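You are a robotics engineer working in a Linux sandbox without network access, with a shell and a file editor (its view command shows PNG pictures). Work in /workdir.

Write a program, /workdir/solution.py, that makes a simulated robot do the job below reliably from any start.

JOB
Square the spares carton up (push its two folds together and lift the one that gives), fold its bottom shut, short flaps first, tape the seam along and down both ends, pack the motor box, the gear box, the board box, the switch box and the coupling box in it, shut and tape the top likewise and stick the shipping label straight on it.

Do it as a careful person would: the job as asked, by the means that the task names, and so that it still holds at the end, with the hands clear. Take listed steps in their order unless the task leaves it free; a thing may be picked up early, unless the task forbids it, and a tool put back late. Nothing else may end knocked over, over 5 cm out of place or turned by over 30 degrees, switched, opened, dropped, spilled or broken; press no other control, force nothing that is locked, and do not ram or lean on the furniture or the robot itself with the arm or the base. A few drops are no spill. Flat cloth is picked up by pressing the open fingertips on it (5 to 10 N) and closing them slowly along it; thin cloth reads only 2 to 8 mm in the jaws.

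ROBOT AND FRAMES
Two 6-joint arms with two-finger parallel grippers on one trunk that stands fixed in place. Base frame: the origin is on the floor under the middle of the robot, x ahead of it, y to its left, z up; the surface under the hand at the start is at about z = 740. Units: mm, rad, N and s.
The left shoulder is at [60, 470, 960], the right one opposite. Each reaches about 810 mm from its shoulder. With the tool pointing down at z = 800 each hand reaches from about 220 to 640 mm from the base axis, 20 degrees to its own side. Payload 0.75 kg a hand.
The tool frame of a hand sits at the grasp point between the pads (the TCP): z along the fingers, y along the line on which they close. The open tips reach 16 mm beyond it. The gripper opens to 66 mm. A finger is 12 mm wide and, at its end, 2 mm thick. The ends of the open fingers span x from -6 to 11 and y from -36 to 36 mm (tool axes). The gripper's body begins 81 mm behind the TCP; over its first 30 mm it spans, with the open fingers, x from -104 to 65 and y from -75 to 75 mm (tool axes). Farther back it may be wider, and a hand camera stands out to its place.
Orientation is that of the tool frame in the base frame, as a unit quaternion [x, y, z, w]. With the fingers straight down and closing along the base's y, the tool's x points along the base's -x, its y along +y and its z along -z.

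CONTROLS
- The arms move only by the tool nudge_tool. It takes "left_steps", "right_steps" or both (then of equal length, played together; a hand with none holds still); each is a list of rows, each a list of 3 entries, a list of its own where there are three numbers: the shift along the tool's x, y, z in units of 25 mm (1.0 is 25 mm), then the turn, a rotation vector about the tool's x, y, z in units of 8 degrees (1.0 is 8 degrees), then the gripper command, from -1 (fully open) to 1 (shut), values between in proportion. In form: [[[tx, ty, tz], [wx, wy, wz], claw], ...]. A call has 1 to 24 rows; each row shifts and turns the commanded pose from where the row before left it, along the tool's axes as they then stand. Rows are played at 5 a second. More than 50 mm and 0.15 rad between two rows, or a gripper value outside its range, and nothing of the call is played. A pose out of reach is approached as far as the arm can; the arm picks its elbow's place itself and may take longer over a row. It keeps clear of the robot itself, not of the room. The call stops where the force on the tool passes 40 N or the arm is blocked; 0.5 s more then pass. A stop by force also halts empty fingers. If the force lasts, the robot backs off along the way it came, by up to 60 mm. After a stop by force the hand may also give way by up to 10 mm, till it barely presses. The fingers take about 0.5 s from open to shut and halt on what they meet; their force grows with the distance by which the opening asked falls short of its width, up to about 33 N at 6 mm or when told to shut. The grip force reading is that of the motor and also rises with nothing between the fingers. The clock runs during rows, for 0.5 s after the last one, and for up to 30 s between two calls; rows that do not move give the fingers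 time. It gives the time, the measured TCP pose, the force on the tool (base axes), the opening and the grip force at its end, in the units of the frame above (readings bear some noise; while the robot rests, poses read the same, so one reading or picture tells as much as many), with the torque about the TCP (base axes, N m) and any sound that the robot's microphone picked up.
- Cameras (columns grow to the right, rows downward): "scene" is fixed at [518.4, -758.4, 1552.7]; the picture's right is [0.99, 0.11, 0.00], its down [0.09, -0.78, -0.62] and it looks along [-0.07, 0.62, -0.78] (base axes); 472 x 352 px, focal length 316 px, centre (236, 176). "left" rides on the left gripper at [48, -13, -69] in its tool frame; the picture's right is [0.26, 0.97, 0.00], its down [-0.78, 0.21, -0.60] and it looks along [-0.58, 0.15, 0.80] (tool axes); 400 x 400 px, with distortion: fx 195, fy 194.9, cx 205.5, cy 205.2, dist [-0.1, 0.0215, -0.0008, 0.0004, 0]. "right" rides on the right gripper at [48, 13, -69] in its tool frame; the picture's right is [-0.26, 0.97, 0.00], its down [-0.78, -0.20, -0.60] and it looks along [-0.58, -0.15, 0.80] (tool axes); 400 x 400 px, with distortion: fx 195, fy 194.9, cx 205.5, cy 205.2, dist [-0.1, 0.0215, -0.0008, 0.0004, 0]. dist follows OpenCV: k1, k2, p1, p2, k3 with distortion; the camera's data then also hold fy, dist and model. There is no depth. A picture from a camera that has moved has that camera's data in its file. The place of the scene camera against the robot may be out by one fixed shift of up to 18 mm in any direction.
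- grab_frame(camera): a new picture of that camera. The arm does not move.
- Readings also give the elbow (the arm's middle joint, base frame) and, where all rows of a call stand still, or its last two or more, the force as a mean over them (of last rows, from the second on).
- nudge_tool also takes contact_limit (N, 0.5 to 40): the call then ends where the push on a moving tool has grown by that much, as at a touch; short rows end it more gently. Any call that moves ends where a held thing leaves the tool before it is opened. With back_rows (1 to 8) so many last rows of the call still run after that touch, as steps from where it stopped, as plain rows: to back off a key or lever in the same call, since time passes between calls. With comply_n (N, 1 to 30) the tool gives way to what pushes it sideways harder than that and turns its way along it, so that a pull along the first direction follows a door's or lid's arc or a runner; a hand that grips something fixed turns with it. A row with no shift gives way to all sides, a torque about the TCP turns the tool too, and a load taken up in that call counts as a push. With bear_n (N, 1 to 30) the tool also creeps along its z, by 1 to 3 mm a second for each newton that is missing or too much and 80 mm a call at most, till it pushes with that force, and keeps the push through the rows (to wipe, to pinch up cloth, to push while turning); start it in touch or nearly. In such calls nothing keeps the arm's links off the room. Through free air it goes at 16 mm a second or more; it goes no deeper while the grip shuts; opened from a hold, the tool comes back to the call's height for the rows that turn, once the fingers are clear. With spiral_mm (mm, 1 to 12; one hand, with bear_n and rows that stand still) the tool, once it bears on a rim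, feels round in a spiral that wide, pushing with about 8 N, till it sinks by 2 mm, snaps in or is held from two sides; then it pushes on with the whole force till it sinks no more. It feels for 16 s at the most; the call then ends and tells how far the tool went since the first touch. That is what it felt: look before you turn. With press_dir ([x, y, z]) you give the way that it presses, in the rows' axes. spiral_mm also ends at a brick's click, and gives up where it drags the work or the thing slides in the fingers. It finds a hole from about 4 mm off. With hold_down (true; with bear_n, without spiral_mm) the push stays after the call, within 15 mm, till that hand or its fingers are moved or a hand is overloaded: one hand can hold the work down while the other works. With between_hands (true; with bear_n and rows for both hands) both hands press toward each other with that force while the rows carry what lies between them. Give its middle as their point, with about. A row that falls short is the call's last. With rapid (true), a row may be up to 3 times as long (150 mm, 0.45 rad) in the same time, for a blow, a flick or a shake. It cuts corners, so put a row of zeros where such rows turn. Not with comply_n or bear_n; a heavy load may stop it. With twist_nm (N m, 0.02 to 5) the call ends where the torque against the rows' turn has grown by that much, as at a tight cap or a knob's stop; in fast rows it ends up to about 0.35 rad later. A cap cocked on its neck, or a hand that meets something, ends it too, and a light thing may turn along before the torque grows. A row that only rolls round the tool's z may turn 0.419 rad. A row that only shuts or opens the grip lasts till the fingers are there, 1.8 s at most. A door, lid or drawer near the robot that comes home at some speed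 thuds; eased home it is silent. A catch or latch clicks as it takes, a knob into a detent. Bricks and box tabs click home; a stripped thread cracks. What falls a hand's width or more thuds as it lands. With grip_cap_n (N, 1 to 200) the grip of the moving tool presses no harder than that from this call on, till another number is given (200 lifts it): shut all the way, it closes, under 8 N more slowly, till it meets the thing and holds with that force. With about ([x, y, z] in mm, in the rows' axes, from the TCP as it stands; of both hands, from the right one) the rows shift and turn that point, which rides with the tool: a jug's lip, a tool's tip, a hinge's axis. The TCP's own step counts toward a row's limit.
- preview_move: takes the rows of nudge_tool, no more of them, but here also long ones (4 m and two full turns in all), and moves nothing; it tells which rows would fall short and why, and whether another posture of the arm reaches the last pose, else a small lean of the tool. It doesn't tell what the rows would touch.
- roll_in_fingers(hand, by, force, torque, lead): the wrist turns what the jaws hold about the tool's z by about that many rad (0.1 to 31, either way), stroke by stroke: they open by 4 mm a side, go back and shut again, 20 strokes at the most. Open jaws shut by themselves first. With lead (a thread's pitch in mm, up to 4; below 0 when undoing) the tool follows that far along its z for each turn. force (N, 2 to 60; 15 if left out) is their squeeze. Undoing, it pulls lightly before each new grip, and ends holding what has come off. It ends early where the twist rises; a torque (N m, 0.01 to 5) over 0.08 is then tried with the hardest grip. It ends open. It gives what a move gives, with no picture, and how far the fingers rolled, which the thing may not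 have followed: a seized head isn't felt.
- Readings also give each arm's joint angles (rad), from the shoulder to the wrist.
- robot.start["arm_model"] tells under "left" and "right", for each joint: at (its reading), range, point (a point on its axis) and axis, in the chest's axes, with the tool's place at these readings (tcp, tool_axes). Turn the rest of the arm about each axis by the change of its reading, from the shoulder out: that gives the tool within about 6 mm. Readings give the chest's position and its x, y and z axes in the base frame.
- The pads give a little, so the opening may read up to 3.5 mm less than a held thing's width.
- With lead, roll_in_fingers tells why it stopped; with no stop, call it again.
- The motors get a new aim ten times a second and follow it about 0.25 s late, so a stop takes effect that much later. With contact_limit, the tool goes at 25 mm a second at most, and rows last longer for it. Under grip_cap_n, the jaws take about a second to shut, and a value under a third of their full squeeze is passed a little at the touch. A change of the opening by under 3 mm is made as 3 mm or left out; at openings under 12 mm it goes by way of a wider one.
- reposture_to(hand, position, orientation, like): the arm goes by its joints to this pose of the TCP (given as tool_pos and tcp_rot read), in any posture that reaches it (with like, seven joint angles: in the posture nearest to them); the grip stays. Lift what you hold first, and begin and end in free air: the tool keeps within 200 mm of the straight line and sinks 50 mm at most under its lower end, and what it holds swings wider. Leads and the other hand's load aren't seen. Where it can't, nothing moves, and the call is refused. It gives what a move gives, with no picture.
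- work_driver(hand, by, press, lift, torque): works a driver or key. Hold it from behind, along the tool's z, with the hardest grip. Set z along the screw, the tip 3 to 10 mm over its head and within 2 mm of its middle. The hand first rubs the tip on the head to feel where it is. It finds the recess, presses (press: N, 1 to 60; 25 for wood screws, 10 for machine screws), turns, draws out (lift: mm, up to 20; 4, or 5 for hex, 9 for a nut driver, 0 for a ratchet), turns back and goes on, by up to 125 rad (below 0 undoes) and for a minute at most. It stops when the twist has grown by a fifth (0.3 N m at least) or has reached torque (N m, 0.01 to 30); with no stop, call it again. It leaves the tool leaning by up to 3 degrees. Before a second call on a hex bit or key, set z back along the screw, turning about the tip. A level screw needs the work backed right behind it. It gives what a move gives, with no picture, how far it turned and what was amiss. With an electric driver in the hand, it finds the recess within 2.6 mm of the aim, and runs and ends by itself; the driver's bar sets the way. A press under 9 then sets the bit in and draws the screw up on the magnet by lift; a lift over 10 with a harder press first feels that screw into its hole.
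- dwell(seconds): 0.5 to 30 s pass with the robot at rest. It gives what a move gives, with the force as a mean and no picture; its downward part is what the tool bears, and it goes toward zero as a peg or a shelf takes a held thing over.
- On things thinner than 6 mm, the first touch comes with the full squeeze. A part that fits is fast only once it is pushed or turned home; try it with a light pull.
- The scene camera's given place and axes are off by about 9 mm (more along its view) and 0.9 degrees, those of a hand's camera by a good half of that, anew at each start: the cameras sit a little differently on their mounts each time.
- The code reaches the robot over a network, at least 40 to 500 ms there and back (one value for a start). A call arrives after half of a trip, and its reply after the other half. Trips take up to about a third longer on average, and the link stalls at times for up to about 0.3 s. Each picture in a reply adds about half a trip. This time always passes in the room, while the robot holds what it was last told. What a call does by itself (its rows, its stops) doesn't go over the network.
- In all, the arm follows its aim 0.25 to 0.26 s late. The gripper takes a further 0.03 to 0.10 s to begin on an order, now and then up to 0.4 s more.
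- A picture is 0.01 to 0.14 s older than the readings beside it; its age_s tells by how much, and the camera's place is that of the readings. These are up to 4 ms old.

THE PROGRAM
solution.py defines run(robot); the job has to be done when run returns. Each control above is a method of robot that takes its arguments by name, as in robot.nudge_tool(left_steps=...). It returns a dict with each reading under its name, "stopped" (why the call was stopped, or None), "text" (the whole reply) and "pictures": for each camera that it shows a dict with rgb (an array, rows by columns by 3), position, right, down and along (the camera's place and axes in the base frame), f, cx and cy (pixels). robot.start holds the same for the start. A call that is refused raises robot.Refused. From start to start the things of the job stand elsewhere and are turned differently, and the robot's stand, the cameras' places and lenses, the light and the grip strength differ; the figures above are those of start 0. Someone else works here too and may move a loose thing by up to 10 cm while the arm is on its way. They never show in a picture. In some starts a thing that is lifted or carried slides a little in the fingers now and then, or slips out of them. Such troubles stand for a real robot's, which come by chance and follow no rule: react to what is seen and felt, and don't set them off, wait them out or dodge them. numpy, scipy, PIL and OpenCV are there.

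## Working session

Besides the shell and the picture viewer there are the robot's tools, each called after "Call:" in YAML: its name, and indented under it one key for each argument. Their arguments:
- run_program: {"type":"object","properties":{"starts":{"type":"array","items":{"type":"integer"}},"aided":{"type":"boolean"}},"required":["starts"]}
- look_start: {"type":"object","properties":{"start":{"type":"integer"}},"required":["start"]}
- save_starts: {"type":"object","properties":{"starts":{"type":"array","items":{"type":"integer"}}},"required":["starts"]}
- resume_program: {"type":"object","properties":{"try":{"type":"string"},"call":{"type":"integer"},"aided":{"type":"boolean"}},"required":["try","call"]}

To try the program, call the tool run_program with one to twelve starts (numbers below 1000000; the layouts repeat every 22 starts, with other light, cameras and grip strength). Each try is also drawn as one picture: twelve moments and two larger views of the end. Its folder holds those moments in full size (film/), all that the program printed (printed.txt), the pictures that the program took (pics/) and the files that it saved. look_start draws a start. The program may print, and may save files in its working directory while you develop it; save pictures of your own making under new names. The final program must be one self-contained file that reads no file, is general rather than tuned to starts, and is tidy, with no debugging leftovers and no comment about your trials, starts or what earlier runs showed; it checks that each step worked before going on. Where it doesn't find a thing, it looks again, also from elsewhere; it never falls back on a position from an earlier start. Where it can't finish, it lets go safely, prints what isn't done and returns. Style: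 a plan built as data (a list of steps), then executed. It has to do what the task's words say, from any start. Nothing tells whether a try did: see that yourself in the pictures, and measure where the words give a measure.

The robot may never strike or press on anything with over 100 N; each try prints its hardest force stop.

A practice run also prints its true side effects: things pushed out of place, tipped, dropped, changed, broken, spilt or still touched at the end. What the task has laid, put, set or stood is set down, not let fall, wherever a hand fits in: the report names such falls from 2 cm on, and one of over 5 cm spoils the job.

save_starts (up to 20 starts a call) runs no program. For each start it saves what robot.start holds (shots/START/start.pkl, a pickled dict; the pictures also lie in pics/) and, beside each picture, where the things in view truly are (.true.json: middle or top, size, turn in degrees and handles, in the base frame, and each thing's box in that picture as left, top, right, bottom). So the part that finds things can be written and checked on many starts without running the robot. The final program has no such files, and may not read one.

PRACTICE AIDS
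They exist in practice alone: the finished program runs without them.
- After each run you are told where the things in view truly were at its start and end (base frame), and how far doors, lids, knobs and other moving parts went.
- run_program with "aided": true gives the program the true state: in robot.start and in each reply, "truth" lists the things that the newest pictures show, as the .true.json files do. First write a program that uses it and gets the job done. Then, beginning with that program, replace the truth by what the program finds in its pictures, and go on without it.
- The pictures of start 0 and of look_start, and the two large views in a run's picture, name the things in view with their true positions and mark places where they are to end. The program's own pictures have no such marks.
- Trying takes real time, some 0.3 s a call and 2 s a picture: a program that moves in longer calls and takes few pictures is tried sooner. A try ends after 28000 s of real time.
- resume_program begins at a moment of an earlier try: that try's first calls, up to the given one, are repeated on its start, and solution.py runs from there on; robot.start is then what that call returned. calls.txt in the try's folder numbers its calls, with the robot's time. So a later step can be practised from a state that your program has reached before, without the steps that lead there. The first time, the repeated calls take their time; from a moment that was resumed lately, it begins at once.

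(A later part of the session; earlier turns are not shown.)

```bash
cd /workdir; cat src/f_arms.py
```

```text
# ------------------------------------------------------------------ motion

ROWS, ROW_SHIFT, ROW_TURN = 24, 49.5, 0.149
STIFFNESS = vec(76, 160, 220, 45, 42, 12)
GRAVITY = vec(0, 0, -9.81)
STRAIGHT_WRIST = 0.25
TRAVEL_ROOM = 22.0
TABLE_TOP = block(vec(700, -200, TABLE - 50), np.eye(3), (1000, 2200, 100))
NOTHING = np.zeros((0, 4))
UPRIGHT, EITHER_WRIST = (False,), (False, True)


def joint_path(hand, route):
    """Postures along a route of postures, at most one row apart."""
    path = [route[0]]
    for a, b in zip(route, route[1:]):
        position, axes = forward(hand, np.linspace(a, b, 13))
        shift = np.linalg.norm(np.diff(position, axis=0), axis=1).max()
        twist = np.linalg.norm(np.diff(axes, axis=0), axis=(1, 2)).max() / np.sqrt(2)
        count = int(np.ceil(max(12 * shift / 46, 12 * twist / 0.14, np.abs(b - a).max() / 0.2)))
        path += list(np.linspace(a, b, count + 1)[1:])


class Arm:
    """One arm's aim, what it holds, and the commands that get it there despite sag and friction."""

    def __init__(self, hand, aim):
        self.hand, self.aim, self.gap = hand, aim, OPEN
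        self.sense, self.bias, self.friction = np.zeros((3, 6))
        self.command, self.command_known = forward(hand, aim), False
        self.force = np.zeros(3)
        self.hold(NOTHING)

    def hold(self, balls, mass=0.0, middle=np.zeros(3), contact=vec(0, 0, TIP)):
        """Say what the hand holds, and with which point it pushes; all in the tool frame."""
        self.held, self.mass, self.middle, self.contact = balls, mass, middle, contact

    @property
    def pose(self):
        return forward(self.hand, self.aim)

    @property
    def waypoint(self):
        return self.pose + (self.gap, self.force)

    @property
    def flipped(self):
        return self.aim[4] < 0

    def balls(self, postures, gap):
        return arm_balls(self.hand, postures, np.vstack([self.held, hand_balls(self.hand, gap)]))

    def order(self, q, offset):
        """Take q as the aim; gives the joint angles to command for it."""
        self.sense = np.clip(self.sense + (q - self.aim) / 0.004, -1, 1)
        self.aim = q
        position, axes, elbow, wrist, _ = links(self.hand, q)
        own = joint_torques(self.hand, q, [
            (0.3 * SHOULDER[self.hand] + 0.7 * elbow, 0.8 * GRAVITY, 2),
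            ((elbow + wrist) / 2, 0.75 * GRAVITY, 3), (wrist + axes[:, 2] * 75, 0.85 * GRAVITY, 6)])
        load = joint_torques(self.hand, q, [(position + axes @ self.middle, self.mass * GRAVITY, 6),
                                            (position + axes @ self.contact, -self.force, 6)])
        sag = own * vec(0, 0.0028, 0.0027, 0.017, 0.004, 0) + load / STIFFNESS
        self.friction = vec(0.0047, 0.0032 + 0.0012 * abs(own[1]), 0.008, 0.002, 0.0016, 0.005)
        command = q - offset - sag - self.bias + self.friction * self.sense
        command[2] = max(command[2], CRANK + 0.2)
        return command

    def row(self, q, gap, force, offset):
        """The row of nudge_tool that leads toward a posture, an opening and a push."""
        self.force = force
        shift, axes = compose(invert(self.command), forward(self.hand, self.order(q, offset)))
        shift, twist = (np.round(step * limit / max(limit, norm(step)), 6)
                        for step, limit in ((shift, ROW_SHIFT), (spin_of(axes), ROW_TURN)))
        self.command, self.gap = compose(self.command, (shift, spin(twist))), gap
        return [(shift / 25).tolist(), (twist / np.radians(8)).tolist(), float(1 - 2 * gap / OPEN)]


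class Rig:
    """The robot in true coordinates.

    A waypoint is (position, axes, opening of the fingers), and may have a force to push with.
    """

    def __init__(self, robot):
        self.robot, self.reading = robot, robot.start
        self.calibration = Calibration(robot.start)
        self.arms = {hand: Arm(hand, joints(robot.start, hand)) for hand in HANDS}
        self.things = {'table': [TABLE_TOP], 'platform': [PLATFORM]}
        self.random = np.random.default_rng(1)
        self.heard = ''

    def posture(self, hand):
        return joints(self.reading, hand) + self.calibration.offset[hand]

    def pose(self, hand):
        return forward(hand, self.posture(hand))

    def gap(self, hand):
        return self.reading[f'{hand}_finger_gap']

    def lag(self, hand):
        """How far the point with which the tool pushes is from where it should be."""
        arm, (position, axes) = self.arms[hand], self.pose(hand)
        return position - arm.pose[0] + (axes - arm.pose[1]) @ arm.contact

    def look(self, camera, shrink=1):
        self.reading = {**self.reading, **self.robot.grab_frame(camera=camera)}
        view = self.calibration.place(View(self.reading, camera, shrink))
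        for hand, arm in self.arms.items():
            view.hide_balls(arm.balls(self.posture(hand), SHUT)[:len(arm.held)], 8)
        return view

    def call(self, control, hands, **arguments):
        """Use a control that moves; after a stop, the arms carry on from where they are."""
        try:
            self.reading = getattr(self.robot, control)(**arguments)
            self.heard += self.reading.get('heard') or ''
            trouble = self.reading['stopped']
            if not trouble and 'out of reach' in self.reading['text']:
                trouble = 'a pose was out of reach'
        except self.robot.Refused as refusal:
            trouble = f'refused: {refusal}'
        if trouble:
            for hand in hands:
                arm = self.arms[hand]
                arm.aim, arm.force = self.posture(hand), np.zeros(3)
                arm.sense, arm.bias = np.zeros(6), np.zeros(6)
                arm.command, arm.command_known = forward(hand, joints(self.reading, hand)), False
            raise (Slipped if 'left the tool' in trouble else Failed)(trouble)

    def play(self, stages, **options):
        """Run each hand through its list of (posture, opening, force), one row for each."""
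        for first in range(0, min(map(len, stages.values())), ROWS):
            rows = {f'{hand}_steps': [self.arms[hand].row(*state, self.calibration.offset[hand])
                                      for state in stage[first:first + ROWS]]
                    for hand, stage in stages.items()}
            self.call('nudge_tool', stages, **rows, **options)

    def reposture(self, hand, q):
        arm = self.arms[hand]
        command = arm.order(q, self.calibration.offset[hand])
        arm.command, arm.command_known = forward(hand, command), True
        self.call('reposture_to', [hand], hand=hand, position=arm.command[0].tolist(),
                  orientation=Rotation.from_matrix(arm.command[1]).as_quat().tolist(),
                  like=np.insert(command * MIRROR[hand], 2, 0).tolist())

    def together(self, paths, stride=36.0, swing=0.12, **options):
        """Straight moves through each hand's waypoints, at most stride mm and swing rad a row."""
        if not all(map(len, paths.values())):
            return
        paths = {hand: [self.arms[hand].waypoint] + list(points) for hand, points in paths.items()}
        counts = np.max([[max(step_count(a, b, stride, swing),
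                              int(2.4 * norm(force_of(b) - force_of(a)) / stride))
                          for a, b in zip(points, points[1:])] for points in paths.values()], axis=0)
        stages = {hand: [] for hand in paths}
        for hand, points in paths.items():
            flipped = self.arms[hand].flipped
            if follow(hand, points, flipped, self.calibration.offset[hand])[1] < -6:
                raise Failed(f'the {hand} arm cannot follow its way')
            for a, b, count in zip(points, points[1:], counts):
                gaps = np.linspace(a[2] if min(a[2], b[2]) >= 12 else b[2], b[2], count + 1)
                forces = np.linspace(force_of(a), force_of(b), count + 1)
                postures = [inverse(hand, pose, flipped)[0] for pose in blend(a, b, count)]
                stages[hand] += zip(postures, gaps[1:], forces[1:])
        self.play(stages, **options)

    def move(self, hand, points, stride=36.0, swing=0.12, **options):
        self.together({hand: points}, stride, swing, **options)

    def shift(self, hand, shift, stride=36.0):
        self.move(hand, [shifted(self.arms[hand].waypoint[:3], shift)], stride)

    def grip(self, hand, gap, **options):
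        arm = self.arms[hand]
        self.play({hand: [(arm.aim, gap, arm.force)] * 2}, **options)

    def settle(self, hand):
        """In free air, take out the arm's error; what friction cannot account for is its bias."""
        arm = self.arms[hand]
        for _ in range(3):
            if norm(self.lag(hand)) < 1.5:
                return
            error = self.posture(hand) - arm.aim
            strain = error - arm.friction * arm.sense
            arm.bias = arm.bias + strain - np.clip(strain, -arm.friction, arm.friction)
            arm.sense = -np.sign(error)
            self.play({hand: [(arm.aim, arm.gap, arm.force)] * 2})

    def room(self, hand, postures, gap, touched=(), without=()):
        """The arm's clearance in each posture; fingers and load may be touching some things."""
        arm, other = self.arms[hand], self.arms[OTHER[hand]]
        balls = arm.balls(postures, gap)
        room = np.full(balls.shape[:-1], 200.0)
        if 'arm' not in without:
            room = room_to_balls(balls, other.balls(other.aim, other.gap))
        tool = np.s_[..., :-len(FOREARM_BALLS) - len(UPPER_ARM_BALLS)]
        room[tool] = np.minimum(room, room_to_balls(balls, np.array([[*SHOULDER[hand], 110]])))[tool]
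        for first, names in ((0, set(self.things) - set(touched)),
                             (len(arm.held) + FINGER_BALLS, set(self.things) & set(touched))):
            blocks = [part for name in names - set(without) for part in self.things[name]]
            if blocks:
                room[..., first:] = np.minimum(room[..., first:],
                                               room_to_blocks(balls[..., first:, :], blocks))
        return room.min(-1)

    def path_through(self, hand, points, flips):
        """Postures through the waypoints with the handier of the wrist's two ways, and the slack."""
        aim, offset = self.arms[hand].aim, self.calibration.offset[hand]
        return max((follow(hand, points, flipped, offset) for flipped in flips),
                   key=lambda way: min(way[1], 20) - np.abs(way[0][0] - aim).sum() / 2)

    def ease(self, hand, points, touched=(), without=('arm',), flips=EITHER_WRIST):
        """The margin, in mm, by which an arm can follow waypoints clear of everything."""
        path, slack = self.path_through(hand, points, flips)
        if slack < 0:
            return slack
        gap = max(point[2] for point in points)
        return min(slack, self.room(hand, path, gap, touched, without).min())

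    def route(self, hand, goal, gap):
        """Postures of a free way: the straight one, ever higher ones, then ones that swerve."""
        ends = np.array([self.arms[hand].aim, goal])
        room_at_ends = self.room(hand, ends, gap)
        lift, inset = vec(0, -1, 0, 0, 0, 0), vec(1, 1, 3, 1, 1, 1) / 10
        lifts = sorted(itertools.product((0, 0.12, 0.25, 0.45), repeat=2), key=sum)
        least, best_vias, best_path = np.inf, None, None
        for attempt in range(400):
            if attempt < len(lifts):
                vias = np.linspace(*(ends + np.outer(lifts[attempt], lift)), 3)
            else:
                swerve = self.random.normal(size=(3, 6)) * vec(3, 2, 3, 5, 4, 5) * [[1], [3], [1]]
                vias = np.clip(best_vias + swerve * self.random.uniform(0.05, 0.5) / 10,
                               LOWEST + inset, HIGHEST - inset)
            path = joint_path(hand, [ends[0], *vias, goal])
            away = np.abs(path[:, None] - ends).max(2)
            need = np.minimum(TRAVEL_ROOM, (room_at_ends - 2 + 40 * away).min(1))
            lack = (need - self.room(hand, path, gap)).max() + 100 * (path < LOWEST).any()
            if lack <= 0:
                return path
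            if lack + len(path) / 10 < least:
                least, best_vias, best_path = lack + len(path) / 10, vias, path
        if least - len(best_path) / 10 > TRAVEL_ROOM / 2:
            raise Failed(f'no free way for the {hand} arm')
        return best_path

    def travel(self, hand, goal, gap):
        """Go to a posture by a free way; rows cannot straighten the wrist, so repostures do that."""
        arm = self.arms[hand]
        path, stage = self.route(hand, goal, gap), []
        arm.bias, arm.force = np.zeros(6), np.zeros(3)
        if not arm.command_known:
            self.reposture(hand, arm.aim)
        bent = np.abs(path[:, 4]) > STRAIGHT_WRIST
        bent[[0, -1]] = True
        for i in np.flatnonzero(bent)[1:]:
            if bent[i - 1] and path[i - 1, 4] * path[i, 4] > 0:
                stage.append((path[i], gap, arm.force))
            else:
                self.play({hand: stage})
                self.reposture(hand, path[i])
                stage = []
        self.play({hand: stage + [(goal, gap, arm.force)]})

    def enter(self, hand, points, flips=EITHER_WRIST):
        """Go to the first of the waypoints, in a posture from which the others can be followed."""
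        path, slack = self.path_through(hand, points, flips)
        if slack < -5:
            raise Failed(f'out of the {hand} arm\'s reach')
        self.travel(hand, path[0], points[0][2])
```

```bash
cd /workdir; cat src/b_things.py; cat src/g_bench.py; cat src/z_plan.py; cat dev/x13.py; cat dev/hook.py
```

```text
# ------------------------------------------------------------------ things

BOXES = {'motor box': ('blue', (92, 48, 46)), 'gear box': ('yellow', (62, 50, 32)),
         'board box': ('green', (75, 50, 22)), 'switch box': ('red', (56, 40, 26)),
         'coupling box': ('white', (56, 38, 30))}
LENGTH, WIDTH, BOARD, FLAP = 240.0, 170.0, 4.0, 86.0
LONG_CREASE, SHORT_CREASE = 50.5, 46.5
SIDES = ('left', 'right', 'front', 'back')
FEEDER_SIZE, LABEL_SIZE, LABEL_AHEAD = (118, 120, 75), (114, 76), 25.0


@dataclass
class Carton:
    """The carton as a tube with a flap at either end of each wall.

    Its axes run toward the left (short) wall, toward the front (long) wall and along the tube,
    toward the upper flaps. The flaps' angles are in the order of SIDES; 90 is shut.
    """
    centre: np.ndarray
    axes: np.ndarray
    opening: float = 90.0
    upper: tuple = (0, 0, 0, 0)
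    lower: tuple = (0, 0, 0, 0)

    @classmethod
    def lying(cls, x, y, yaw, opening):
        """Lying on the long wall whose middle is at (x, y); yaw points to its left."""
        left = heading(yaw)
        rise = UP * sin(opening) - left * cos(opening)
        centre = vec(x, y, TABLE + BOARD) + rise * WIDTH / 2
        return cls(centre, np.column_stack([left, -UP, cross(UP, left)]), opening)

    @classmethod
    def standing(cls, x, y, yaw, opening=90.0, upper=(0, 0, 0, 0), shut_below=False):
        height = LONG_CREASE + (1 if shut_below else FLAP + 1)
        return cls(vec(x, y, TABLE + height), yawed(yaw), opening, tuple(upper),
                   (90 * shut_below,) * 4)

    @property
    def yaw(self):
        return bearing(self.axes[:, 0])

    @property
    def shut_below(self):
        return any(self.lower)

    def wall(self, side):
        """Middle of a wall's inner face, its outward normal, direction, length and half height."""
        left, front, _ = self.axes.T
        across = front * sin(self.opening) + left * cos(self.opening)
        if side in ('left', 'right'):
            sign = 1 if side == 'left' else -1
            outward = sign * (left * sin(self.opening) - front * cos(self.opening))
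            return self.centre + sign * left * LENGTH / 2, outward, across, WIDTH, SHORT_CREASE
        sign = 1 if side == 'front' else -1
        return self.centre + sign * across * WIDTH / 2, sign * front, left, LENGTH, LONG_CREASE

    def blocks(self):
        """The four walls, then the upper and the lower flaps."""
        walls, flaps, axis = [], {1: [], -1: []}, self.axes[:, 2]
        for side, upper, lower in zip(SIDES, self.upper, self.lower):
            middle, outward, along, length, half = self.wall(side)
            walls.append([middle + outward * BOARD / 2, along * length / 2, axis * half,
                          outward * BOARD / 2])
            for end, angle in ((1, upper), (-1, lower)):
                radial = end * axis * cos(angle) - outward * sin(angle)
                face = outward * cos(angle) + end * axis * sin(angle)
                crease = middle + outward * BOARD / 2 + end * axis * (half - sin(angle))
                flaps[end].append([crease + radial * FLAP / 2, along * (length / 2 - 3),
                                   radial * FLAP / 2, face * BOARD / 2])
        return np.array(walls + flaps[1] + flaps[-1])

    def opened(self, opening):
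        """The same tube with another opening and its back wall where it is."""
        other = replace(self, opening=opening)
        return replace(other, centre=self.centre + self.wall('back')[0] - other.wall('back')[0])

    def folded(self, **angles):
        return replace(self, upper=tuple(angles.get(s, a) for s, a in zip(SIDES, self.upper)))

    def at(self, left, front, above):
        """A point given along the carton's axes, from the middle of its shut upper face."""
        return self.centre + self.axes @ vec(left, front, above + LONG_CREASE + 1)

    def flap(self, side, angle, along, radius):
        """A point inside an upper flap, with the flap's radial, normal and crease directions."""
        middle, outward, crease, _, half = self.wall(side)
        axis = self.axes[:, 2]
        radial = axis * cos(angle) - outward * sin(angle)
        point = middle + outward * BOARD / 2 + axis * half + crease * along + radial * radius
        return point, radial, outward * cos(angle) + axis * sin(angle), crease

    def pinch(self, side, angle, along, lean, gap=SHUT, radius=70):
        """Waypoint that holds a flap by its faces; the hand leans along the crease."""
        point, radial, _, crease = self.flap(side, angle, along, radius)
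        return point, axes_zx(-radial * cos(lean) - crease * sin(lean), crease), gap

    def press(self, side, angle, along, radius, axes, gap=SHUT, across=0.0):
        """Waypoint with a fingertip that holds a flap at a fold angle against its spring."""
        point, radial, normal, _ = self.flap(side, angle, along, radius)
        spring = self.wall(side)[3] * (0.65 + 0.006 * angle) / radius * (angle >= 0)
        return pushing(touching(point + normal * BOARD / 2, normal, axes, gap, across),
                       -spring * (normal + 0.4 * cos(angle) * radial))

    def stroke(self, side, angle, along, lean, tilt, gap, radius=56, finger=1):
        """Waypoint with the hand as in a pinch at angle tilt and one fingertip on the flap.

        finger is 1 for the one that such a pinch has outside the flap, -1 for the other.
        """
        axes = self.pinch(side, tilt, along, lean)[1]
        outer = np.sign(axes[:, 1] @ self.flap(side, tilt, along, radius)[2])
        return self.press(side, angle, along, radius, axes, gap, finger * outer * gap / 2)


def box_block(size, x, y, yaw, floor=TABLE):
    return block(vec(x, y, floor + size[2] / 2), yawed(yaw), size)


def label_block(x, y, yaw):
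    """The label on its feeder; yaw points from the free end to the feeder's back."""
    return box_block(LABEL_SIZE + (0.4,), x, y, yaw, TABLE + FEEDER_SIZE[2])


def feeder_block(x, y, yaw):
    return box_block(FEEDER_SIZE, *(vec(x, y, 0) + heading(yaw) * LABEL_AHEAD)[:2], yaw)


# The tape gun's frame: x from the handle to the roller, z along the roll's axle.
GUN_HEIGHT = 29.0
ROLL, ROLLER = vec(38, 7.5, 0), vec(141.5, -50.5, 0)
HANDLE = block(vec(-89, -17, 0), np.eye(3), (128, 22, 32))
ROUNDED_HANDLE = np.array([HANDLE[0] + vec(64, 4 + 7 * cos(a), 9 + 7 * sin(a)) * signs
                           for a in (0, 45, 90) for signs in itertools.product((-1, 1), repeat=3)])
HUB = np.array([ROLL + heading(a) * 37 + UP * 26 for a in range(0, 360, 15)])
GUN_BALLS = np.array(
    [(*ROLLER[:2], z, 12) for z in (-14, 0, 14)]
    + [(*(ROLL + heading(a) * 40)[:2], z, 15) for a in range(0, 360, 30) for z in (-12, 12)]
    + [(x, -17, 0, 16) for x in np.linspace(-140, -30, 7)]
    + [(x, y, z, 10) for x, y in ((128, -22), (110, -35), (110, -10)) for z in (-18, 18)], float)


def gun_lying(x, y, yaw):
    return vec(x, y, TABLE + GUN_HEIGHT), yawed(yaw)


def gun_red_parts(pose):
    return [pose[0] + part @ pose[1].T for part in (ROUNDED_HANDLE, HUB)]


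def gun_blocks(pose):
    parts = (HANDLE, block(ROLL, np.eye(3), (110, 110, 58)),
             block(vec(122, -32, 0), np.eye(3), (64, 62, 58)))
    return [np.vstack([pose[0] + pose[1] @ part[0], part[1:] @ pose[1].T]) for part in parts]


# --------------------------------------------------------------- the bench

UNSEEN = [block(vec(600, -200, TABLE + 40), np.eye(3), (800, 2200, 80)),
          block(vec(880, -400, TABLE + 140), np.eye(3), (400, 900, 280))]


def looking(hand, eye, target, roll=0.0):
    """Waypoint with the hand's camera at eye and the target seen clear of the fingers."""
    axes = axes_zx(target - eye, SHOULDER[hand] - eye - UP * 300) @ turn(2, roll)
    axes = axes @ turn(1, 0.44) @ turn(0, -CAMERA[hand][1] / 83)
    return eye - axes @ CAMERA[hand], axes, OPEN


def shade(balls, eye, points):
    """The share of the points that the balls hide from an eye."""
    rays, offsets = points - eye, balls[:, :3] - eye
    along = offsets @ (rays / np.linalg.norm(rays, axis=1, keepdims=True)).T
    return ((offsets ** 2).sum(1)[:, None] - along ** 2 < (balls[:, 3:] + 12) ** 2).any(0).mean()


def nearer_hand(point):
    return min(HANDS, key=lambda hand: norm(point[:2] - SHOULDER[hand][:2]))


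class Bench(Rig):
    """The robot together with what it has seen of the things on the table."""

    def __init__(self, robot):
        super().__init__(robot)
        self.things['unseen'] = UNSEEN
        self.carton = self.gun = self.gun_home = self.gun_grip = self.label = self.site = None
        self.depth = self.clear = None
        self.stacks, self.gun_aside, self.gauges = [0.0, 0.0], 0.0, vec(26, 30, 22)

    def put_carton(self, carton):
        self.carton, self.things['carton'] = carton, list(carton.blocks())

    def put_gun(self, place):
        self.gun, self.things['gun'] = place, gun_blocks(gun_lying(*place))

    def put_label(self, place):
        self.label, self.things['feeder'] = place, [feeder_block(*place), label_block(*place)]

    def loose(self, without=()):
        """The blocks of what stands on the table."""
        return [part for name, blocks in self.things.items() for part in blocks
                if name not in ('table', 'platform', 'unseen', *without)]

    def rest(self, hand):
        """Move an arm aside, to where it hides little of the carton from the scene camera."""
        arm, side = self.arms[hand], np.sign(SHOULDER[hand][1])
        points = (corners(self.things['carton']).reshape(-1, 3) if self.carton
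                  else np.insert(GRID[30:90:10, 120:240:10].reshape(-1, 2), 2, TABLE, axis=1))
        postures = [vec(side * waist, -0.45, 1.9, 0, 1.2, 0) for waist in (-0.1, 0.25, 0.6, 0.95)]
        eye = self.calibration.scene[0]
        goal = min(postures, key=lambda q: shade(arm.balls(q, OPEN), eye, points) + side * q[0] / 30)
        if np.abs(goal - arm.aim).max() > 0.15:
            self.travel(hand, goal, OPEN)

    def make_way(self, hand, points):
        """Send the other arm aside if it is near where this one is to go."""
        path = self.path_through(hand, points, EITHER_WRIST)[0]
        if self.room(hand, path, OPEN, without=self.things).min() < 70:
            self.rest(OTHER[hand])

    def peek(self, target, height=300.0, hand=None, toward=None):
        """A hand camera's view of a point from above."""
        hand = hand or nearer_hand(target)
        toward = unit((SHOULDER[hand] - target) * (1, 1, 0)) if toward is None else toward
        for back, higher in itertools.product(range(80, 600, 60), (0, 60)):
            point = looking(hand, target + UP * (height + higher) + toward * back, target)
            if self.ease(hand, [point], flips=UPRIGHT) > 15:
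                self.make_way(hand, [point])
                self.enter(hand, [point], UPRIGHT)
                return self.look(hand)
        raise Failed('no place to look from')

    def sight_of(self, view, name, colour):
        """The evidence for a thing in a view, with all other known things hidden."""
        others = self.loose([name])
        if others:
            view.hide_pieces(list(corners(others)), 2)
        return Sight.of(view, colour)

    def see_carton(self, make, guess, spread, free_hands=HANDS, views=()):
        """Find the carton as make(values); where the view is poor, look again and from elsewhere."""
        guess, spread = vec(*guess), vec(*spread)
        centre, views = make(guess).centre, list(views)
        for attempt, widening in enumerate((1, 2, 3, 6)):
            if attempt == 1:
                for hand in free_hands:
                    self.rest(hand)
                views += [self.look(hand, 2) for hand in HANDS if hand not in free_hands
                          and not len(self.arms[hand].held)
                          and norm(self.pose(hand)[0] - centre) < 330]
            if attempt == 2:
                views += [self.peek(centre, 260, hand) for hand in free_hands[-1:]]
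            sights = [self.sight_of(view, 'carton', 'brown')
                      for view in views + [self.look('scene')]]
            wider = spread * np.where(np.arange(len(spread)) < 3, widening, 1)
            match = locate(lambda v: corners(make(v).blocks()), guess, wider, sights)
            doubt = np.diag(np.linalg.inv(match.information + np.diag(wider ** -2))) ** 0.5
            last_word = attempt >= 1 + bool(free_hands)
            if match.good(0.7 - 0.05 * min(attempt, 2), 45) and doubt[:3].max() < 1.2 + 3 * last_word:
                self.put_carton(make(match.values))
                return match.values
        raise Failed('the carton does not show where or as it should be')

    def see_box(self, name, views, reach):
        """Look for a box in the views, within reach of where it was; True if it is found."""
        allowed = (self.depth > 0) & ~cells_near(self.loose([name]), 3)
        if self.gun is not None:
            allowed &= ~cells_near(gun_blocks(gun_lying(*self.gun)), 30)
        if name in self.things:
            allowed &= cells_near(self.things[name], reach)
        found = find_box(name, views, allowed, any_way_up=name in self.things)
        if found is not None:
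            self.things[name] = [found]
        return found is not None


# ---------------------------------------------------------------- the plan

def back_off(bench):
    """Let go of everything and take both hands out of the way."""
    for hand, arm in bench.arms.items():
        try:
            if len(arm.held) and bench.gap(hand) > 5:
                continue
            arm.hold(NOTHING)
            if bench.room(hand, arm.aim, OPEN) < 25:
                here = bench.pose(hand)
                bench.move(hand, [drawn_back(here, 0, max(arm.gap, 30))] * 2
                           + [shifted(drawn_back(here, 70, max(arm.gap, 30)), UP * 30)], 15)
            bench.rest(hand)
        except Failed as trouble:
            print(f'the {hand} hand could not back off: {trouble}')


@dataclass
class Step:
    purpose: str
    action: callable
    arguments: tuple = ()
    tries: int = 3


PLAN = [
    Step('calibrate the arms and cameras', calibrate),
    Step('find the things on the table', survey),
    *[Step('clear the boxes off the work place', park_box, tries=6)] * len(BOXES),
    Step('choose a site for the open tube', choose_site, (False,), tries=1),
    Step('square the carton and stand it up', erect_carton, tries=6),
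    Step('spread the long flaps', flare_long_flaps),
    *[Step('fold the bottom shut', fold, tries=1)
      for fold in (fold_right_flap, fold_left_flap, fold_back_flap, fold_front_flap)],
    Step('take the tape gun', take_gun),
    *[Step('tape the bottom', part, tries=1) for part in (tape_far_end, tape_seam, tape_near_end)],
    Step('put the tape gun back', return_gun),
    Step('choose a site for packing', choose_site, (True,), tries=1),
    Step('turn the carton over', turn_carton_over),
    Step('spread the long flaps', flare_long_flaps),
    *[Step(f'pack the {name}', pack_box, (name,), tries=6) for name in BOXES],
    *[Step('fold the top shut', fold, tries=1)
      for fold in (fold_right_flap, fold_left_flap, fold_back_flap, fold_front_flap)],
    Step('take the tape gun', take_gun),
    *[Step('tape the top', part, tries=1) for part in (tape_far_end, tape_seam, tape_near_end)],
    Step('put the tape gun back', return_gun),
    Step('lay the label on', lay_label),
    Step('press the label down', press_label, tries=2),
]


def perform(bench, step):
    for _ in range(step.tries):
        try:
            step.action(bench, *step.arguments)
            return True
        except Failed as trouble:
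            print(f'trouble in "{step.purpose}": {trouble}')
            back_off(bench)
    return False


def run(robot):
    bench = Bench(robot)
    for index, step in enumerate(PLAN):
        if not perform(bench, step):
            print('not done:', '; '.join(dict.fromkeys(left.purpose for left in PLAN[index:])))
            return
    print('done')
_perform1=perform
def perform(bench,step):
    n=bench.heard.count('rip');ok=_perform1(bench,step)
    if step.action.__name__.startswith('tape'): log('   RIPS',bench.heard.count('rip')-n,'aside',bench.gun_aside,'grip',bench.gun_grip)
    if not ok or step.action.__name__ not in('park_box','choose_site','pack_box'): snap(bench)
    if step.action.__name__ in('pack_box','park_box'): log('   boxes',_truth(bench.robot.last,' box'))
    if ok and step.action is return_gun:
        try:
            c=bench.carton;bench.peek(c.at(100,0,0),150,'left',c.axes[:,0]);log('   TAPEPIC',_N[0]);bench.rest('left');mark(bench)
        except Failed as e: log('no tape pic',e)
    return ok
_sl=see_laid_label
def see_laid_label(b):
    g=b.label;_sl(b);t=_TRUTH.get('shipping label');t and log(f'  #{_N[0]} label',g,'->',b.label,'truth',t['centre'],t['yaw']+90,t['foot_top_z'])
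_lay=plan_label
def plan_label(b,P,m):
    p=_lay(b,P,m)
    if b is _B[0]: log('   plan_label',m,p and p[:2])
    return p
# ---- development hook: logs to log.txt
import sys as _sys,pickle as _pickle,traceback as _tb,time as _time,json as _json,builtins as _bi
_LOG=[];_N=[0];_B=[None];SNAP=set();START=-1;_TRUTH={};_RD={};_CMD={'left':[],'right':[]};_MOVES=[]
np.set_printoptions(precision=1,suppress=True,linewidth=200)
def log(*a): _LOG.append(' '.join(str(x) for x in a))
def print(*a): log('PRINT',*a);_bi.print(*[str(x)[:150] for x in a])
def _where():
    f=_sys._getframe(2);out=[]
    while f:
        n=f.f_code.co_name
        if n in('perform','run'): break
        if n not in('call','play','together','move','shift','_call','_look','<listcomp>','_see','inner','_tog'): out.append(f'{n}:{f.f_lineno}')
        f=f.f_back
    return out
def _short(n): return n.replace('spares carton','').replace(' bottom flap','B').replace(' top flap','T').replace(' wall','W').strip()
def _truth(reply,what='spares'):
    T=reply.get('truth') or []
    _TRUTH.update({t['name']:t for t in T});out=[]
    for t in sorted(T,key=lambda t:t['name']):
        if what in t['name'] and 'inside' not in t['name']:
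            if 'now' in t:
                if abs(t['now'])>1.5: out.append(f"{_short(t['name'])} {t['now']:.0f}")
            else: out.append(f"{_short(t['name'])} {[round(c) for c in t.get('centre',t.get('top',[]))]} y{t.get('yaw')} t{t.get('tilt')}")
    return '; '.join(out)
class _Proxy:
    def __init__(s,r): s.r=r;s.start=r.start;s.Refused=r.Refused
    def __getattr__(s,n):
        def inner(**k):
            x=getattr(s.r,n)(**k);_N[0]+=1;s.last=x
            _RD[_N[0]]={**{a:b for a,b in x.items() if a not in('pictures','arm_model')},'pictures':{c:{**p,'rgb':cv2.imencode('.png',p['rgb'])[1]} for c,p in (x.get('pictures') or {}).items()}}
            for l in x['text'].split('\n'):
                if 'heard' in l: log('   >>',l[:150],'t',x['time'])
            return x
        return inner
def _i(v): return '('+','.join(f'{x:.0f}'.replace('-0','0') for x in v)+')'
def _est(s,h):
    a=s.arms[h];p,ax=a.pose;J=np.column_stack([joint_torques(h,a.aim,[(p+ax@a.contact,e,6)]) for e in np.eye(3)]);W=1/vec(.3,.8,1.5,.2,.2,.1)
    return a.force+np.linalg.lstsq(J*W[:,None],STIFFNESS*(a.aim-a.bias-s.posture(h))*W,rcond=None)[0]
_order0=Arm.order
def _order(s,q,o): c=_order0(s,q,o);_CMD[s.hand].append(c.copy());return c
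Arm.order=_order
_call0=Rig.call
def _call(s,control,hands,**k):
    w=_where();rec={h:dict(n=_N[0]+1,hand=h,control=control,where=w[:3],cmds=_CMD[h][:],before=joints(s.reading,h),offset=s.calibration.offset[h],**copy.deepcopy({a:b for a,b in s.arms[h].__dict__.items() if a not in('held','hand')})) for h in hands}
    for h in hands: _CMD[h].clear()
    try: _call0(s,control,hands,**k)
    except Failed as e:
        log(f'#{_N[0]} STOP {w[:3]} {str(e)[:80]}',*[vec(*s.reading[h+'_contact_force']) for h in hands]);raise
    for h in hands: _MOVES.append(dict(rec[h],after=joints(s.reading,h),felt=s.reading[h+'_contact_force']))
    if not w[0].startswith(('travel','reposture')):
        log(f"#{_N[0]} t{s.reading['time']:.0f} {' '.join(w[:2] if w[0][:4] in('grip','sett','pinc') else w[:1])}",*[f"| {h[0]} lag{_i(s.lag(h))} r{np.degrees(norm(spin_of(s.pose(h)[1].T@s.arms[h].pose[1]))):.0f} g{s.gap(h):.1f} F{_i(s.arms[h].force)} est{_i(_est(s,h))} rd{norm(s.reading[h+'_contact_force']):.0f}" for h in hands])
        if any(x.split(':')[0] in SNAP for x in w): snap(s)
Rig.call=_call
SPLIT={};CAM={}
_tog0=Rig.together
def _tog(s,paths,*a,**k):
    n=next((SPLIT[x.split(':')[0]] for x in _where() if x.split(':')[0] in SPLIT),0);L=len(next(iter(paths.values())))
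    if not n: return _tog0(s,paths,*a,**k)
    for i in range(0,L,n):
        _tog0(s,{h:list(w)[i:i+n] for h,w in paths.items()},*a,**k);snap(s)
        for h in paths:
            if h in CAM: s.robot.grab_frame(camera=CAM[h])
Rig.together=_tog
def snap(s,what='spares',camera='scene'):
    x=s.robot.grab_frame(camera=camera);log(f'    snap {_N[0]}:',_truth(x,what))
_look0=Rig.look
def _look(s,camera,*a):
    v=_look0(s,camera,*a);_truth(s.robot.last);return v
Rig.look=_look
_see0=Bench.see_carton
def _see(s,make,guess,spread,*a,**k):
    try: v=_see0(s,make,guess,spread,*a,**k)
    except Failed: log(f'  #{_N[0]} see FAILED guess',vec(*guess),'| truth',_truth(s.robot.last));raise
    c=s.carton;m,o=c.wall('front')[:2];log(f'  #{_N[0]} see',vec(*guess),'->',v,'front',m+o*2,'| truth',_truth(s.robot.last));return v
Bench.see_carton=_see
_perform0=perform
def perform(bench,step):
    _B[0]=bench;t=_time.process_time();log(f"== {step.purpose} {step.arguments} call {_N[0]} t{bench.reading['time']:.0f}")
    ok=_perform0(bench,step);log(f'   cpu {_time.process_time()-t:.0f} site',bench.site)
    mark(bench);return ok
def mark(bench):
    log('MARK',_N[0]);state={k:v for k,v in bench.__dict__.items() if k not in('robot','reading','arms','calibration','carton')}
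    state.update(arms={h:a.__dict__ for h,a in bench.arms.items()},calibration=bench.calibration.__dict__,carton=bench.carton and bench.carton.__dict__,truth=dict(_TRUTH))
    _pickle.dump(state,open(f'state{_N[0]:04d}.pkl','wb'))
_run0=run
def experiment(start): pass
def run(robot):
    global START
    p=vec(*robot.start['pictures']['scene']['position']) if 'scene' in (robot.start.get('pictures') or {}) else vec(0,0,0)
    START=next((int(s) for s,q in STARTS.items() if norm(p-q)<.01),-1);log('START',START);experiment(START)
    try:
        if RESUME:
            import base64,zlib
            _N[0],state=RESUME[0],_pickle.loads(zlib.decompress(base64.b64decode(RESUME[1])));init0=Bench.__init__
            def init(b,r):
                Rig0=Calibration.__init__;Calibration.__init__=lambda *a:None;init0(b,r);Calibration.__init__=Rig0;state.pop('truth',None)
                b.calibration.__dict__.update(state.pop('calibration'))
                for h,a in state.pop('arms').items(): b.arms[h].__dict__.update(a)
                c=state.pop('carton');b.carton=c and Carton(**c);b.__dict__.update(state);log('resumed; lags',[b.lag(h) for h in HANDS])
            Bench.__init__=init
        _run0(_Proxy(robot))
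    except Exception: log(_tb.format_exc());_bi.print(_tb.format_exc()[-600:])
    finally:
        open('log.txt','w').write('\n'.join(_LOG)+'\n');_pickle.dump(_RD,open('readings.pkl','wb'));_pickle.dump(_MOVES,open('moves.pkl','wb'))
```

```bash
cd /workdir; cat src/i_boxes.py src/n_packing.py src/h_prepare.py src/y_site.py
```

```text
# ------------------------------------------------------------ steps: boxes

# The widest side to grip and the cants to try, from the safest kind of grip to the riskiest.
GRIP_STYLES = ((53, (0,)), (53, (10, -10)), (58, (0,)), (63, (0,)))


def loosened(width):
    """The opening that lets a box go; a change by under 3 mm from it to OPEN would be left out."""
    return OPEN if width > 53 else min(width + 13, OPEN - 4)


def size_of(box):
    return 2 * np.linalg.norm(box[1:], axis=1)


def frame_of(box):
    return box[0], box[1:].T * 2 / size_of(box)


def box_grips(size, widest):
    """Tool poses in a box's frame, with the width they grip: upright ones first."""
    leans = (0, 12, -12, 24, -24, 34, -34, 44, -44, 54, -54)
    for lean, side, sign in itertools.product(leans, (1, 0), (1, -1)):
        if size[side] < widest:
            jaws = np.eye(3)[side] * sign
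            axes = axes_zy(cross(UP, jaws) * sin(lean) - UP * cos(lean), jaws)
            height = max(size[2] - 20, 5.5 + TIP * cos(lean) + 6 * abs(sin(lean)))
            yield (UP * (height - size[2] / 2), axes), size[side]


def onto(box, grip, gap, rise, cant=0.0):
    """Waypoints from above a box down to a grip on it; cant tips the jaws' line."""
    position, level = compose(frame_of(box), grip)
    axes = spin(cross(level[:, 1], UP) * np.radians(cant)) @ level
    position = position + UP * abs(cant) * 0.35 - level[:, 1] * (level[:, 1] @ axes[:, 2]) * TIP
    return [(position + UP * rise, axes, gap), (position, axes, gap)]


@dataclass
class Carry:
    """How a box is to be gripped, and where it is to be set down from how high."""
    grip: tuple
    width: float
    cant: float
    place: np.ndarray
    rise: float


def plan_carry(bench, hand, name, places, styles=GRIP_STYLES, rise=60.0, leeway=6.0,
               touched=('table',)):
    """The easiest grip with which the box can go to the first of the places, or None."""
    box, without = bench.things[name][0], ('arm', name)
    for widest, cants in styles:
        grips = [(grip, width, cant) for grip, width in box_grips(size_of(box), widest)
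                 for cant in cants
                 if bench.ease(hand, onto(box, grip, OPEN, 70, cant), ['table'], without, UPRIGHT) > 4]
        for (grip, width, cant), place in itertools.product(grips, places):
            above, down = onto(place, grip, loosened(width), rise)
            sway = cross(down[1][:, 1], UP) * 9
            way = [above, down, shifted(down, sway), shifted(down, -sway)]
            if bench.ease(hand, way, touched, without, UPRIGHT) > leeway:
                return Carry(grip, width, cant, place, rise)
    return None


def search_box(bench, name):
    """Look for a box that is not where it was, from ever more places."""
    last, views = bench.things[name][0][0], []
    for offset in (0, -170, 170, -400, 400, -650):
        target = vec(np.clip(last[0], 380, 560), np.clip(last[1] + offset, -950, 350), TABLE)
        views += [bench.peek(target), bench.look('scene')]
        if bench.see_box(name, views, 130) or bench.see_box(name, views, 900):
            return
    raise Failed(f'the {name} is not to be seen')


def take_box(bench, hand, name, carry):
    """Look at the box from just above, grip it and lift it."""
    arm, box = bench.arms[hand], bench.things[name][0]
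    way = onto(box, carry.grip, OPEN, 70, carry.cant)
    bench.make_way(hand, way)
    bench.enter(hand, way, UPRIGHT)
    if not bench.see_box(name, [bench.look(hand)], 60):
        search_box(bench, name)
        raise Failed(f'the {name} was not where it had been')
    seen = bench.things[name][0]
    seen[1:3] *= np.sign(seen[1] @ box[1])
    above, down = onto(seen, carry.grip, OPEN, 44, carry.cant)
    if (np.abs(corners(seen) - corners(box)).max() > 22
            or bench.ease(hand, [above, down], ['table'], ('arm', name), UPRIGHT) < 2):
        raise Failed(f'the {name} has been moved')
    bench.move(hand, [above], 9)
    bench.settle(hand)
    bench.move(hand, [down], 11)
    if norm(bench.lag(hand)) > 8:
        raise Failed(f'the fingers did not get round the {name}')
    bench.grip(hand, SHUT)
    if abs(bench.gap(hand) + 1 - carry.width) > 4.5:
        raise Failed(f'the fingers did not close on the {name}')
    size = size_of(seen)
    middle, axes = invert(carry.grip)
    ends = np.linspace(-1, 1, 3)[:, None] * axes[:, 0] * (size[0] - size[1]) / 2
    arm.hold(np.insert(middle + ends, 3, np.hypot(*size[1:]) / 2 + 2, axis=1))
    bench.shift(hand, UP * 75, 15)


def check_held(bench, hand, name, carry):
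    if abs(bench.gap(hand) + 1 - carry.width) > 5:
        raise Slipped(f'the {name} is gone from the fingers')


def bring_box(bench, hand, name, carry):
    way = onto(carry.place, carry.grip, SHUT, carry.rise)
    bench.make_way(hand, way)
    bench.enter(hand, way, UPRIGHT)
    bench.settle(hand)
    check_held(bench, hand, name, carry)


def set_box_down(bench, hand, name, carry):
    above, down = onto(carry.place, carry.grip, SHUT, carry.rise)
    bench.move(hand, [shifted(down, UP * 16)], 16)
    check_held(bench, hand, name, carry)
    bench.move(hand, [shifted(down, UP * -2.5)], 5)
    bench.grip(hand, loosened(carry.width))
    bench.arms[hand].hold(NOTHING)
    bench.shift(hand, UP * 30, 10)
    bench.shift(hand, UP * (carry.rise - 28), 25)


def carry_box(bench, hand, name, carry, stages=(bring_box, set_box_down)):
    """Take a box through the stages. If it falls, find it again; if a stage fails, put it back."""
    take_box(bench, hand, name, carry)
    origin, bench.things[name] = bench.things[name][0], []
    try:
        for stage in stages:
            stage(bench, hand, name, carry)
        bench.things[name] = [carry.place]
    except Slipped:
        bench.things[name] = [box_block(size_of(origin), *bench.pose(hand)[0][:2], 0)]
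        back_off(bench)
        search_box(bench, name)
        raise
    except Failed:
        try:
            if len(bench.arms[hand].held):
                bench.shift(hand, UP * max(0, carry.place[0, 2] + carry.rise - bench.pose(hand)[0][2]))
                for stage in (bring_box, set_box_down):
                    stage(bench, hand, name, replace(carry, place=origin, rise=70.0))
        finally:
            bench.things[name] = [origin]
        raise


def free_spots(bench, name, room):
    """Bare cells, 15 mm apart, where a box has room."""
    free = (bench.depth > 55) & (smooth(bench.clear.astype(np.float32), 60) > 0.9)
    free &= ~cells_near(bench.loose([name]), room) & ~cells_near(bench.things['gun'], 88)
    return GRID[::3, ::3][free[::3, ::3]]


def parking_places(bench, name):
    """Places beyond the tape gun, nearest to the right arm first."""
    size, shoulder = size_of(bench.things[name][0]), SHOULDER['right'][:2]
    spots = [spot for spot in free_spots(bench, name, 62) if spot[1] < bench.gun[1]]
    spots.sort(key=lambda spot: norm(spot - shoulder))
    return [box_block(size, *spot, bearing(spot - shoulder) + more)
            for spot in spots[:40] for more in (0, 180, 90, 270)]


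def relay_places(bench, name):
    """Places between the arms, from which the right hand can take the box on."""
    size = size_of(bench.things[name][0])
    spots = sorted(free_spots(bench, name, 68), key=lambda spot: norm(spot - (300, 0)))
    return [box_block(size, *spot, bearing(spot - SHOULDER['right'][:2]) + more)
            for spot in spots[:30] for more in (0, 180)]


def parked(bench, name):
    return bench.things[name][0][0][1] < bench.gun[1] - 40


def park_box(bench):
    """Move one more box beyond the tape gun, by way of the left hand if need be."""
    names = sorted((name for name in BOXES if not parked(bench, name)),
                   key=lambda name: norm(bench.things[name][0][0] - SHOULDER['right']))
    for style, hand, name in itertools.product(GRIP_STYLES, HANDS[::-1], names):
        places = (parking_places if hand == 'right' else relay_places)(bench, name)
        carry = plan_carry(bench, hand, name, places, [style])
        if carry:
            carry_box(bench, hand, name, carry)
            if hand == 'left':
                bench.rest(hand)
                carry = plan_carry(bench, 'right', name, parking_places(bench, name))
                if not carry:
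                    raise Failed(f'the right hand cannot take the {name} on')
                carry_box(bench, 'right', name, carry)
            return
    if names:
        raise Failed('out of reach: ' + ', '.join(names))


# ----------------------------------------------------------- steps: packing

STACK_PLACES, PACKING_HEIGHT = (48.0, -48.0), 215.0


def lower_stack(bench, name):
    """The stack to put a box on, so that both stay as low as can be when all are in."""
    waiting = [name] + [other for other in BOXES if other in bench.things and other != name]
    heights = vec(*(size_of(bench.things[other][0])[2] for other in waiting))
    return min(itertools.product((0, 1), repeat=len(waiting)), key=lambda stacks: round(max(
        bench.stacks[stack] + heights[np.equal(stacks, stack)].sum() for stack in (0, 1))))[0]


def stack_places(carton, size, stack, height):
    """A box on a stack of that height, turned in each of four ways."""
    return [box_block(size, *carton.at(STACK_PLACES[stack], 0, 0)[:2], carton.yaw + more,
                      TABLE + 2 * BOARD + height) for more in (0, 180, 90, 270)]


def enter_carton(bench, hand, name, carry):
    """Line the hand up with the opening, which is barely wider, and go in between the flaps."""
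    before = bench.carton
    see_standing(bench, (), views=[bench.look(hand, 2)])
    turned = bench.carton.axes @ before.axes.T
    carry.place = np.vstack([bench.carton.centre + turned @ (carry.place[0] - before.centre),
                             carry.place[1:] @ turned.T])
    above, down = onto(carry.place, carry.grip, SHUT, carry.rise)
    rim = bench.carton.at(0, 0, FLAP)[2] - down[0][2]
    bench.move(hand, [above, shifted(down, UP * (rim - 48))], 18)
    bench.settle(hand)
    bench.move(hand, [shifted(down, UP * (rim - 94))], 7)
    if bench.lag(hand)[2] > 8:
        bench.move(hand, [above], 18)
        raise Failed('the hand caught on a flap')


def pack_box(bench, name):
    stack, size = lower_stack(bench, name), size_of(bench.things[name][0])
    places = stack_places(bench.carton, size, stack, bench.stacks[stack])
    carry = plan_carry(bench, 'right', name, places, GRIP_STYLES,
                       PACKING_HEIGHT - bench.stacks[stack], 3, ('table', 'carton'))
    if not carry:
        raise Failed(f'no grip takes the {name} into the carton')
    carry_box(bench, 'right', name, carry, (bring_box, enter_carton, set_box_down))
    bench.stacks[stack] += size[2]
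    del bench.things[name]


# ------------------------------------------------------ steps: preparation

def varied_postures(bench, hand, target, count):
    """Postures that all show the target to the hand's camera, yet differ in every joint."""
    toward, choices = bearing(SHOULDER[hand] - target), []
    for attempt in range(3000):
        if len(choices) > 80:
            break
        yaw, dip, distance, roll = bench.random.uniform((-75, 35, 290, -2.2),
                                                        (75, 80, 480 + attempt / 10, 2.2))
        point = looking(hand, target + heading(toward + yaw, -dip) * distance, target, roll)
        path, slack = bench.path_through(hand, [point], [bench.random.random() < 0.4])
        if slack > 30 and bench.room(hand, path, OPEN).min() > 35:
            choices.append(path[0])
    if not choices:
        raise Failed(f'the {hand} camera cannot get near the carton')
    chosen = [bench.arms[hand].aim]
    for _ in range(count):
        def merit(q):
            differences = np.abs(np.array(chosen) - q) * vec(2, 1, 1, 1, 1.5, 0.8)
            novelty = np.linalg.norm(differences[1:], axis=1).min(initial=1.8)
            return novelty - 0.5 * np.abs(q - chosen[-1]).max()
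        chosen.append(max(choices, key=merit))
    return chosen[1:]


def calibrate(bench):
    """Learn the errors of the joints and cameras from several views of the flat carton."""
    for hand in HANDS:
        bench.rest(hand)
    try:
        flat = find_flat_carton([bench.look('scene')])
    except Failed:
        flat = find_flat_carton([bench.peek(vec(450, -330, TABLE), 350), bench.look('scene')])
        bench.rest('right')
    bench.put_carton(Carton.lying(*flat, FLAT_OPENING))
    views = []
    for hand in HANDS:
        for q in varied_postures(bench, hand, bench.carton.centre, 5):
            bench.travel(hand, q, OPEN)
            views.append(bench.look(hand))
        bench.rest(hand)
    views.append(bench.look('scene'))
    if norm((find_flat_carton(views[-1:]) - flat) * (1, 1, 3)) > 8:
        raise Failed('the carton was moved meanwhile')
    calibration = copy.copy(bench.calibration)
    flat = calibration.solve(views, flat)
    for hand, arm in bench.arms.items():
        arm.aim = arm.aim + calibration.offset[hand] - bench.calibration.offset[hand]
    bench.calibration = calibration
    bench.put_carton(Carton.lying(*flat, FLAT_OPENING))


def survey(bench):
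    """Find the table's edges, the tape gun, the label and the boxes."""
    y, views = bench.carton.centre[1], [bench.look('scene')]
    targets = {'right': [(450, y - 560), (520, y - 250)], 'left': [(560, y + 250), (480, 170)]}
    for spread in (0, 90):
        for hand, places in targets.items():
            for place in places:
                target = vec(*(place + bench.random.uniform(-spread, spread, 2)), TABLE)
                views.append(bench.peek(target, hand=hand))
            bench.rest(hand)
        missing = take_stock(bench, views)
        if not missing:
            del bench.things['unseen']
            return
    raise Failed('not found: ' + ', '.join(missing))


def take_stock(bench, views):
    """Enter what the views show into the bench; gives the names of what they do not show."""
    for name in ('gun', 'feeder', *BOXES):
        bench.things.pop(name, None)
    bare = top_view(views, 'table', 0)
    bench.depth = table_depth(bare)
    bench.things['leaflet'] = find_leaflet(views, bare, bench.depth)
    gun = find_gun(views, bench.depth > 0)
    if gun is not None:
        bench.put_gun(gun)
        bench.gun_home = gun
    label = find_label(views, (bench.depth > 10) & ~cells_near(bench.loose(), 0))
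    if label is not None:
        bench.put_label(label)
    for name in BOXES:
        bench.see_box(name, views, 0)
    bench.clear = (bench.depth > 0) & ((smooth(bare, 30) > 0.5) | cells_near(bench.loose(), 45))
    return [name for name in ('gun', 'feeder', *BOXES) if name not in bench.things]


# ------------------------------------------------ steps: choosing the site

def site_jobs(bench, carton):
    """The work at a site, the likeliest to fail first: hand, waypoints and what they may touch."""
    site = (*carton.centre[:2], carton.yaw)
    yield 'right', gun_way(carton, GUN_CARRIED, TAPING), ('table', 'gun')
    yield 'left', left_closing_way(carton), ('table',)
    yield 'right', right_closing_way(carton.opened(90 if carton.shut_below else 54)), ('table',)
    yield 'right', front_flap_way(carton), ('table',)
    for hand, way in flaring_ways(carton.opened(90 if carton.shut_below else 52), site).items():
        yield hand, way, ()
    if not carton.shut_below:
        yield 'right', bracing_way(carton), ()
        yield 'right', [drawn_back(front_flap_grip(carton), 60, OPEN), front_flap_grip(carton)], ()
    for hand, way in turning_ways(bench.carton if carton.shut_below else carton, site).items():
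        yield hand, way if carton.shut_below else way[:4], ('table',)


def site_ease(bench, carton, floor):
    """The margin by which the carton can be worked on where it stands; floor cuts it short."""
    obstacles, skewed = bench.loose(['carton']) + [PLATFORM], 90 if carton.shut_below else 52
    ease = min(cell_value(bench.depth, corners(carton.blocks()[:4]).reshape(-1, 3)).min() + 38,
               room_between(carton.blocks(), obstacles) - 15,
               room_between(carton.opened(skewed).blocks(), obstacles))
    for hand, way, ignored in site_jobs(bench, carton):
        if ease <= floor:
            break
        if 'gun' in ignored:
            hold_gun(bench.arms[hand], GUN_CARRIED)
        ease = min(ease, bench.ease(hand, way, (), ('arm', 'carton', *ignored),
                                    UPRIGHT if 'gun' in ignored else EITHER_WRIST))
        bench.arms[hand].hold(NOTHING)
    return ease


def label_ease(bench, carton, pinches, ease, floor):
    """What is left of a site's margin when the label has to be put on there too."""
    trial = copy.copy(bench)
    trial.things = dict(bench.things)
    trial.put_carton(replace(carton, upper=(90,) * 4))
    for margin, worth in ((15, np.inf), (9, 14), (4, 8)):
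        if min(ease, worth) > floor and plan_label(trial, pinches, margin):
            return min(ease, worth)
    return ease - 40


def choose_site(bench, shut_below):
    """Find the place for the standing carton with the most room and reach for all the work."""
    best, site, pinches = -150.0, vec(450, -190, 120), label_pinches(bench)
    for scale in np.linspace(1, 0.1, 400):
        other = site + bench.random.normal(size=3) * scale * (40, 40, 10)
        carton = flared(Carton.standing(*other, shut_below=shut_below))
        ease = site_ease(bench, carton, best)
        if shut_below and ease > max(best, 0):
            ease = max(label_ease(bench, carton, pinches, ease, best), ease / 100)
        if ease > best:
            best, site = ease, other
    if best < -5:
        raise Failed('no room to stand the carton')
    bench.site = site
```

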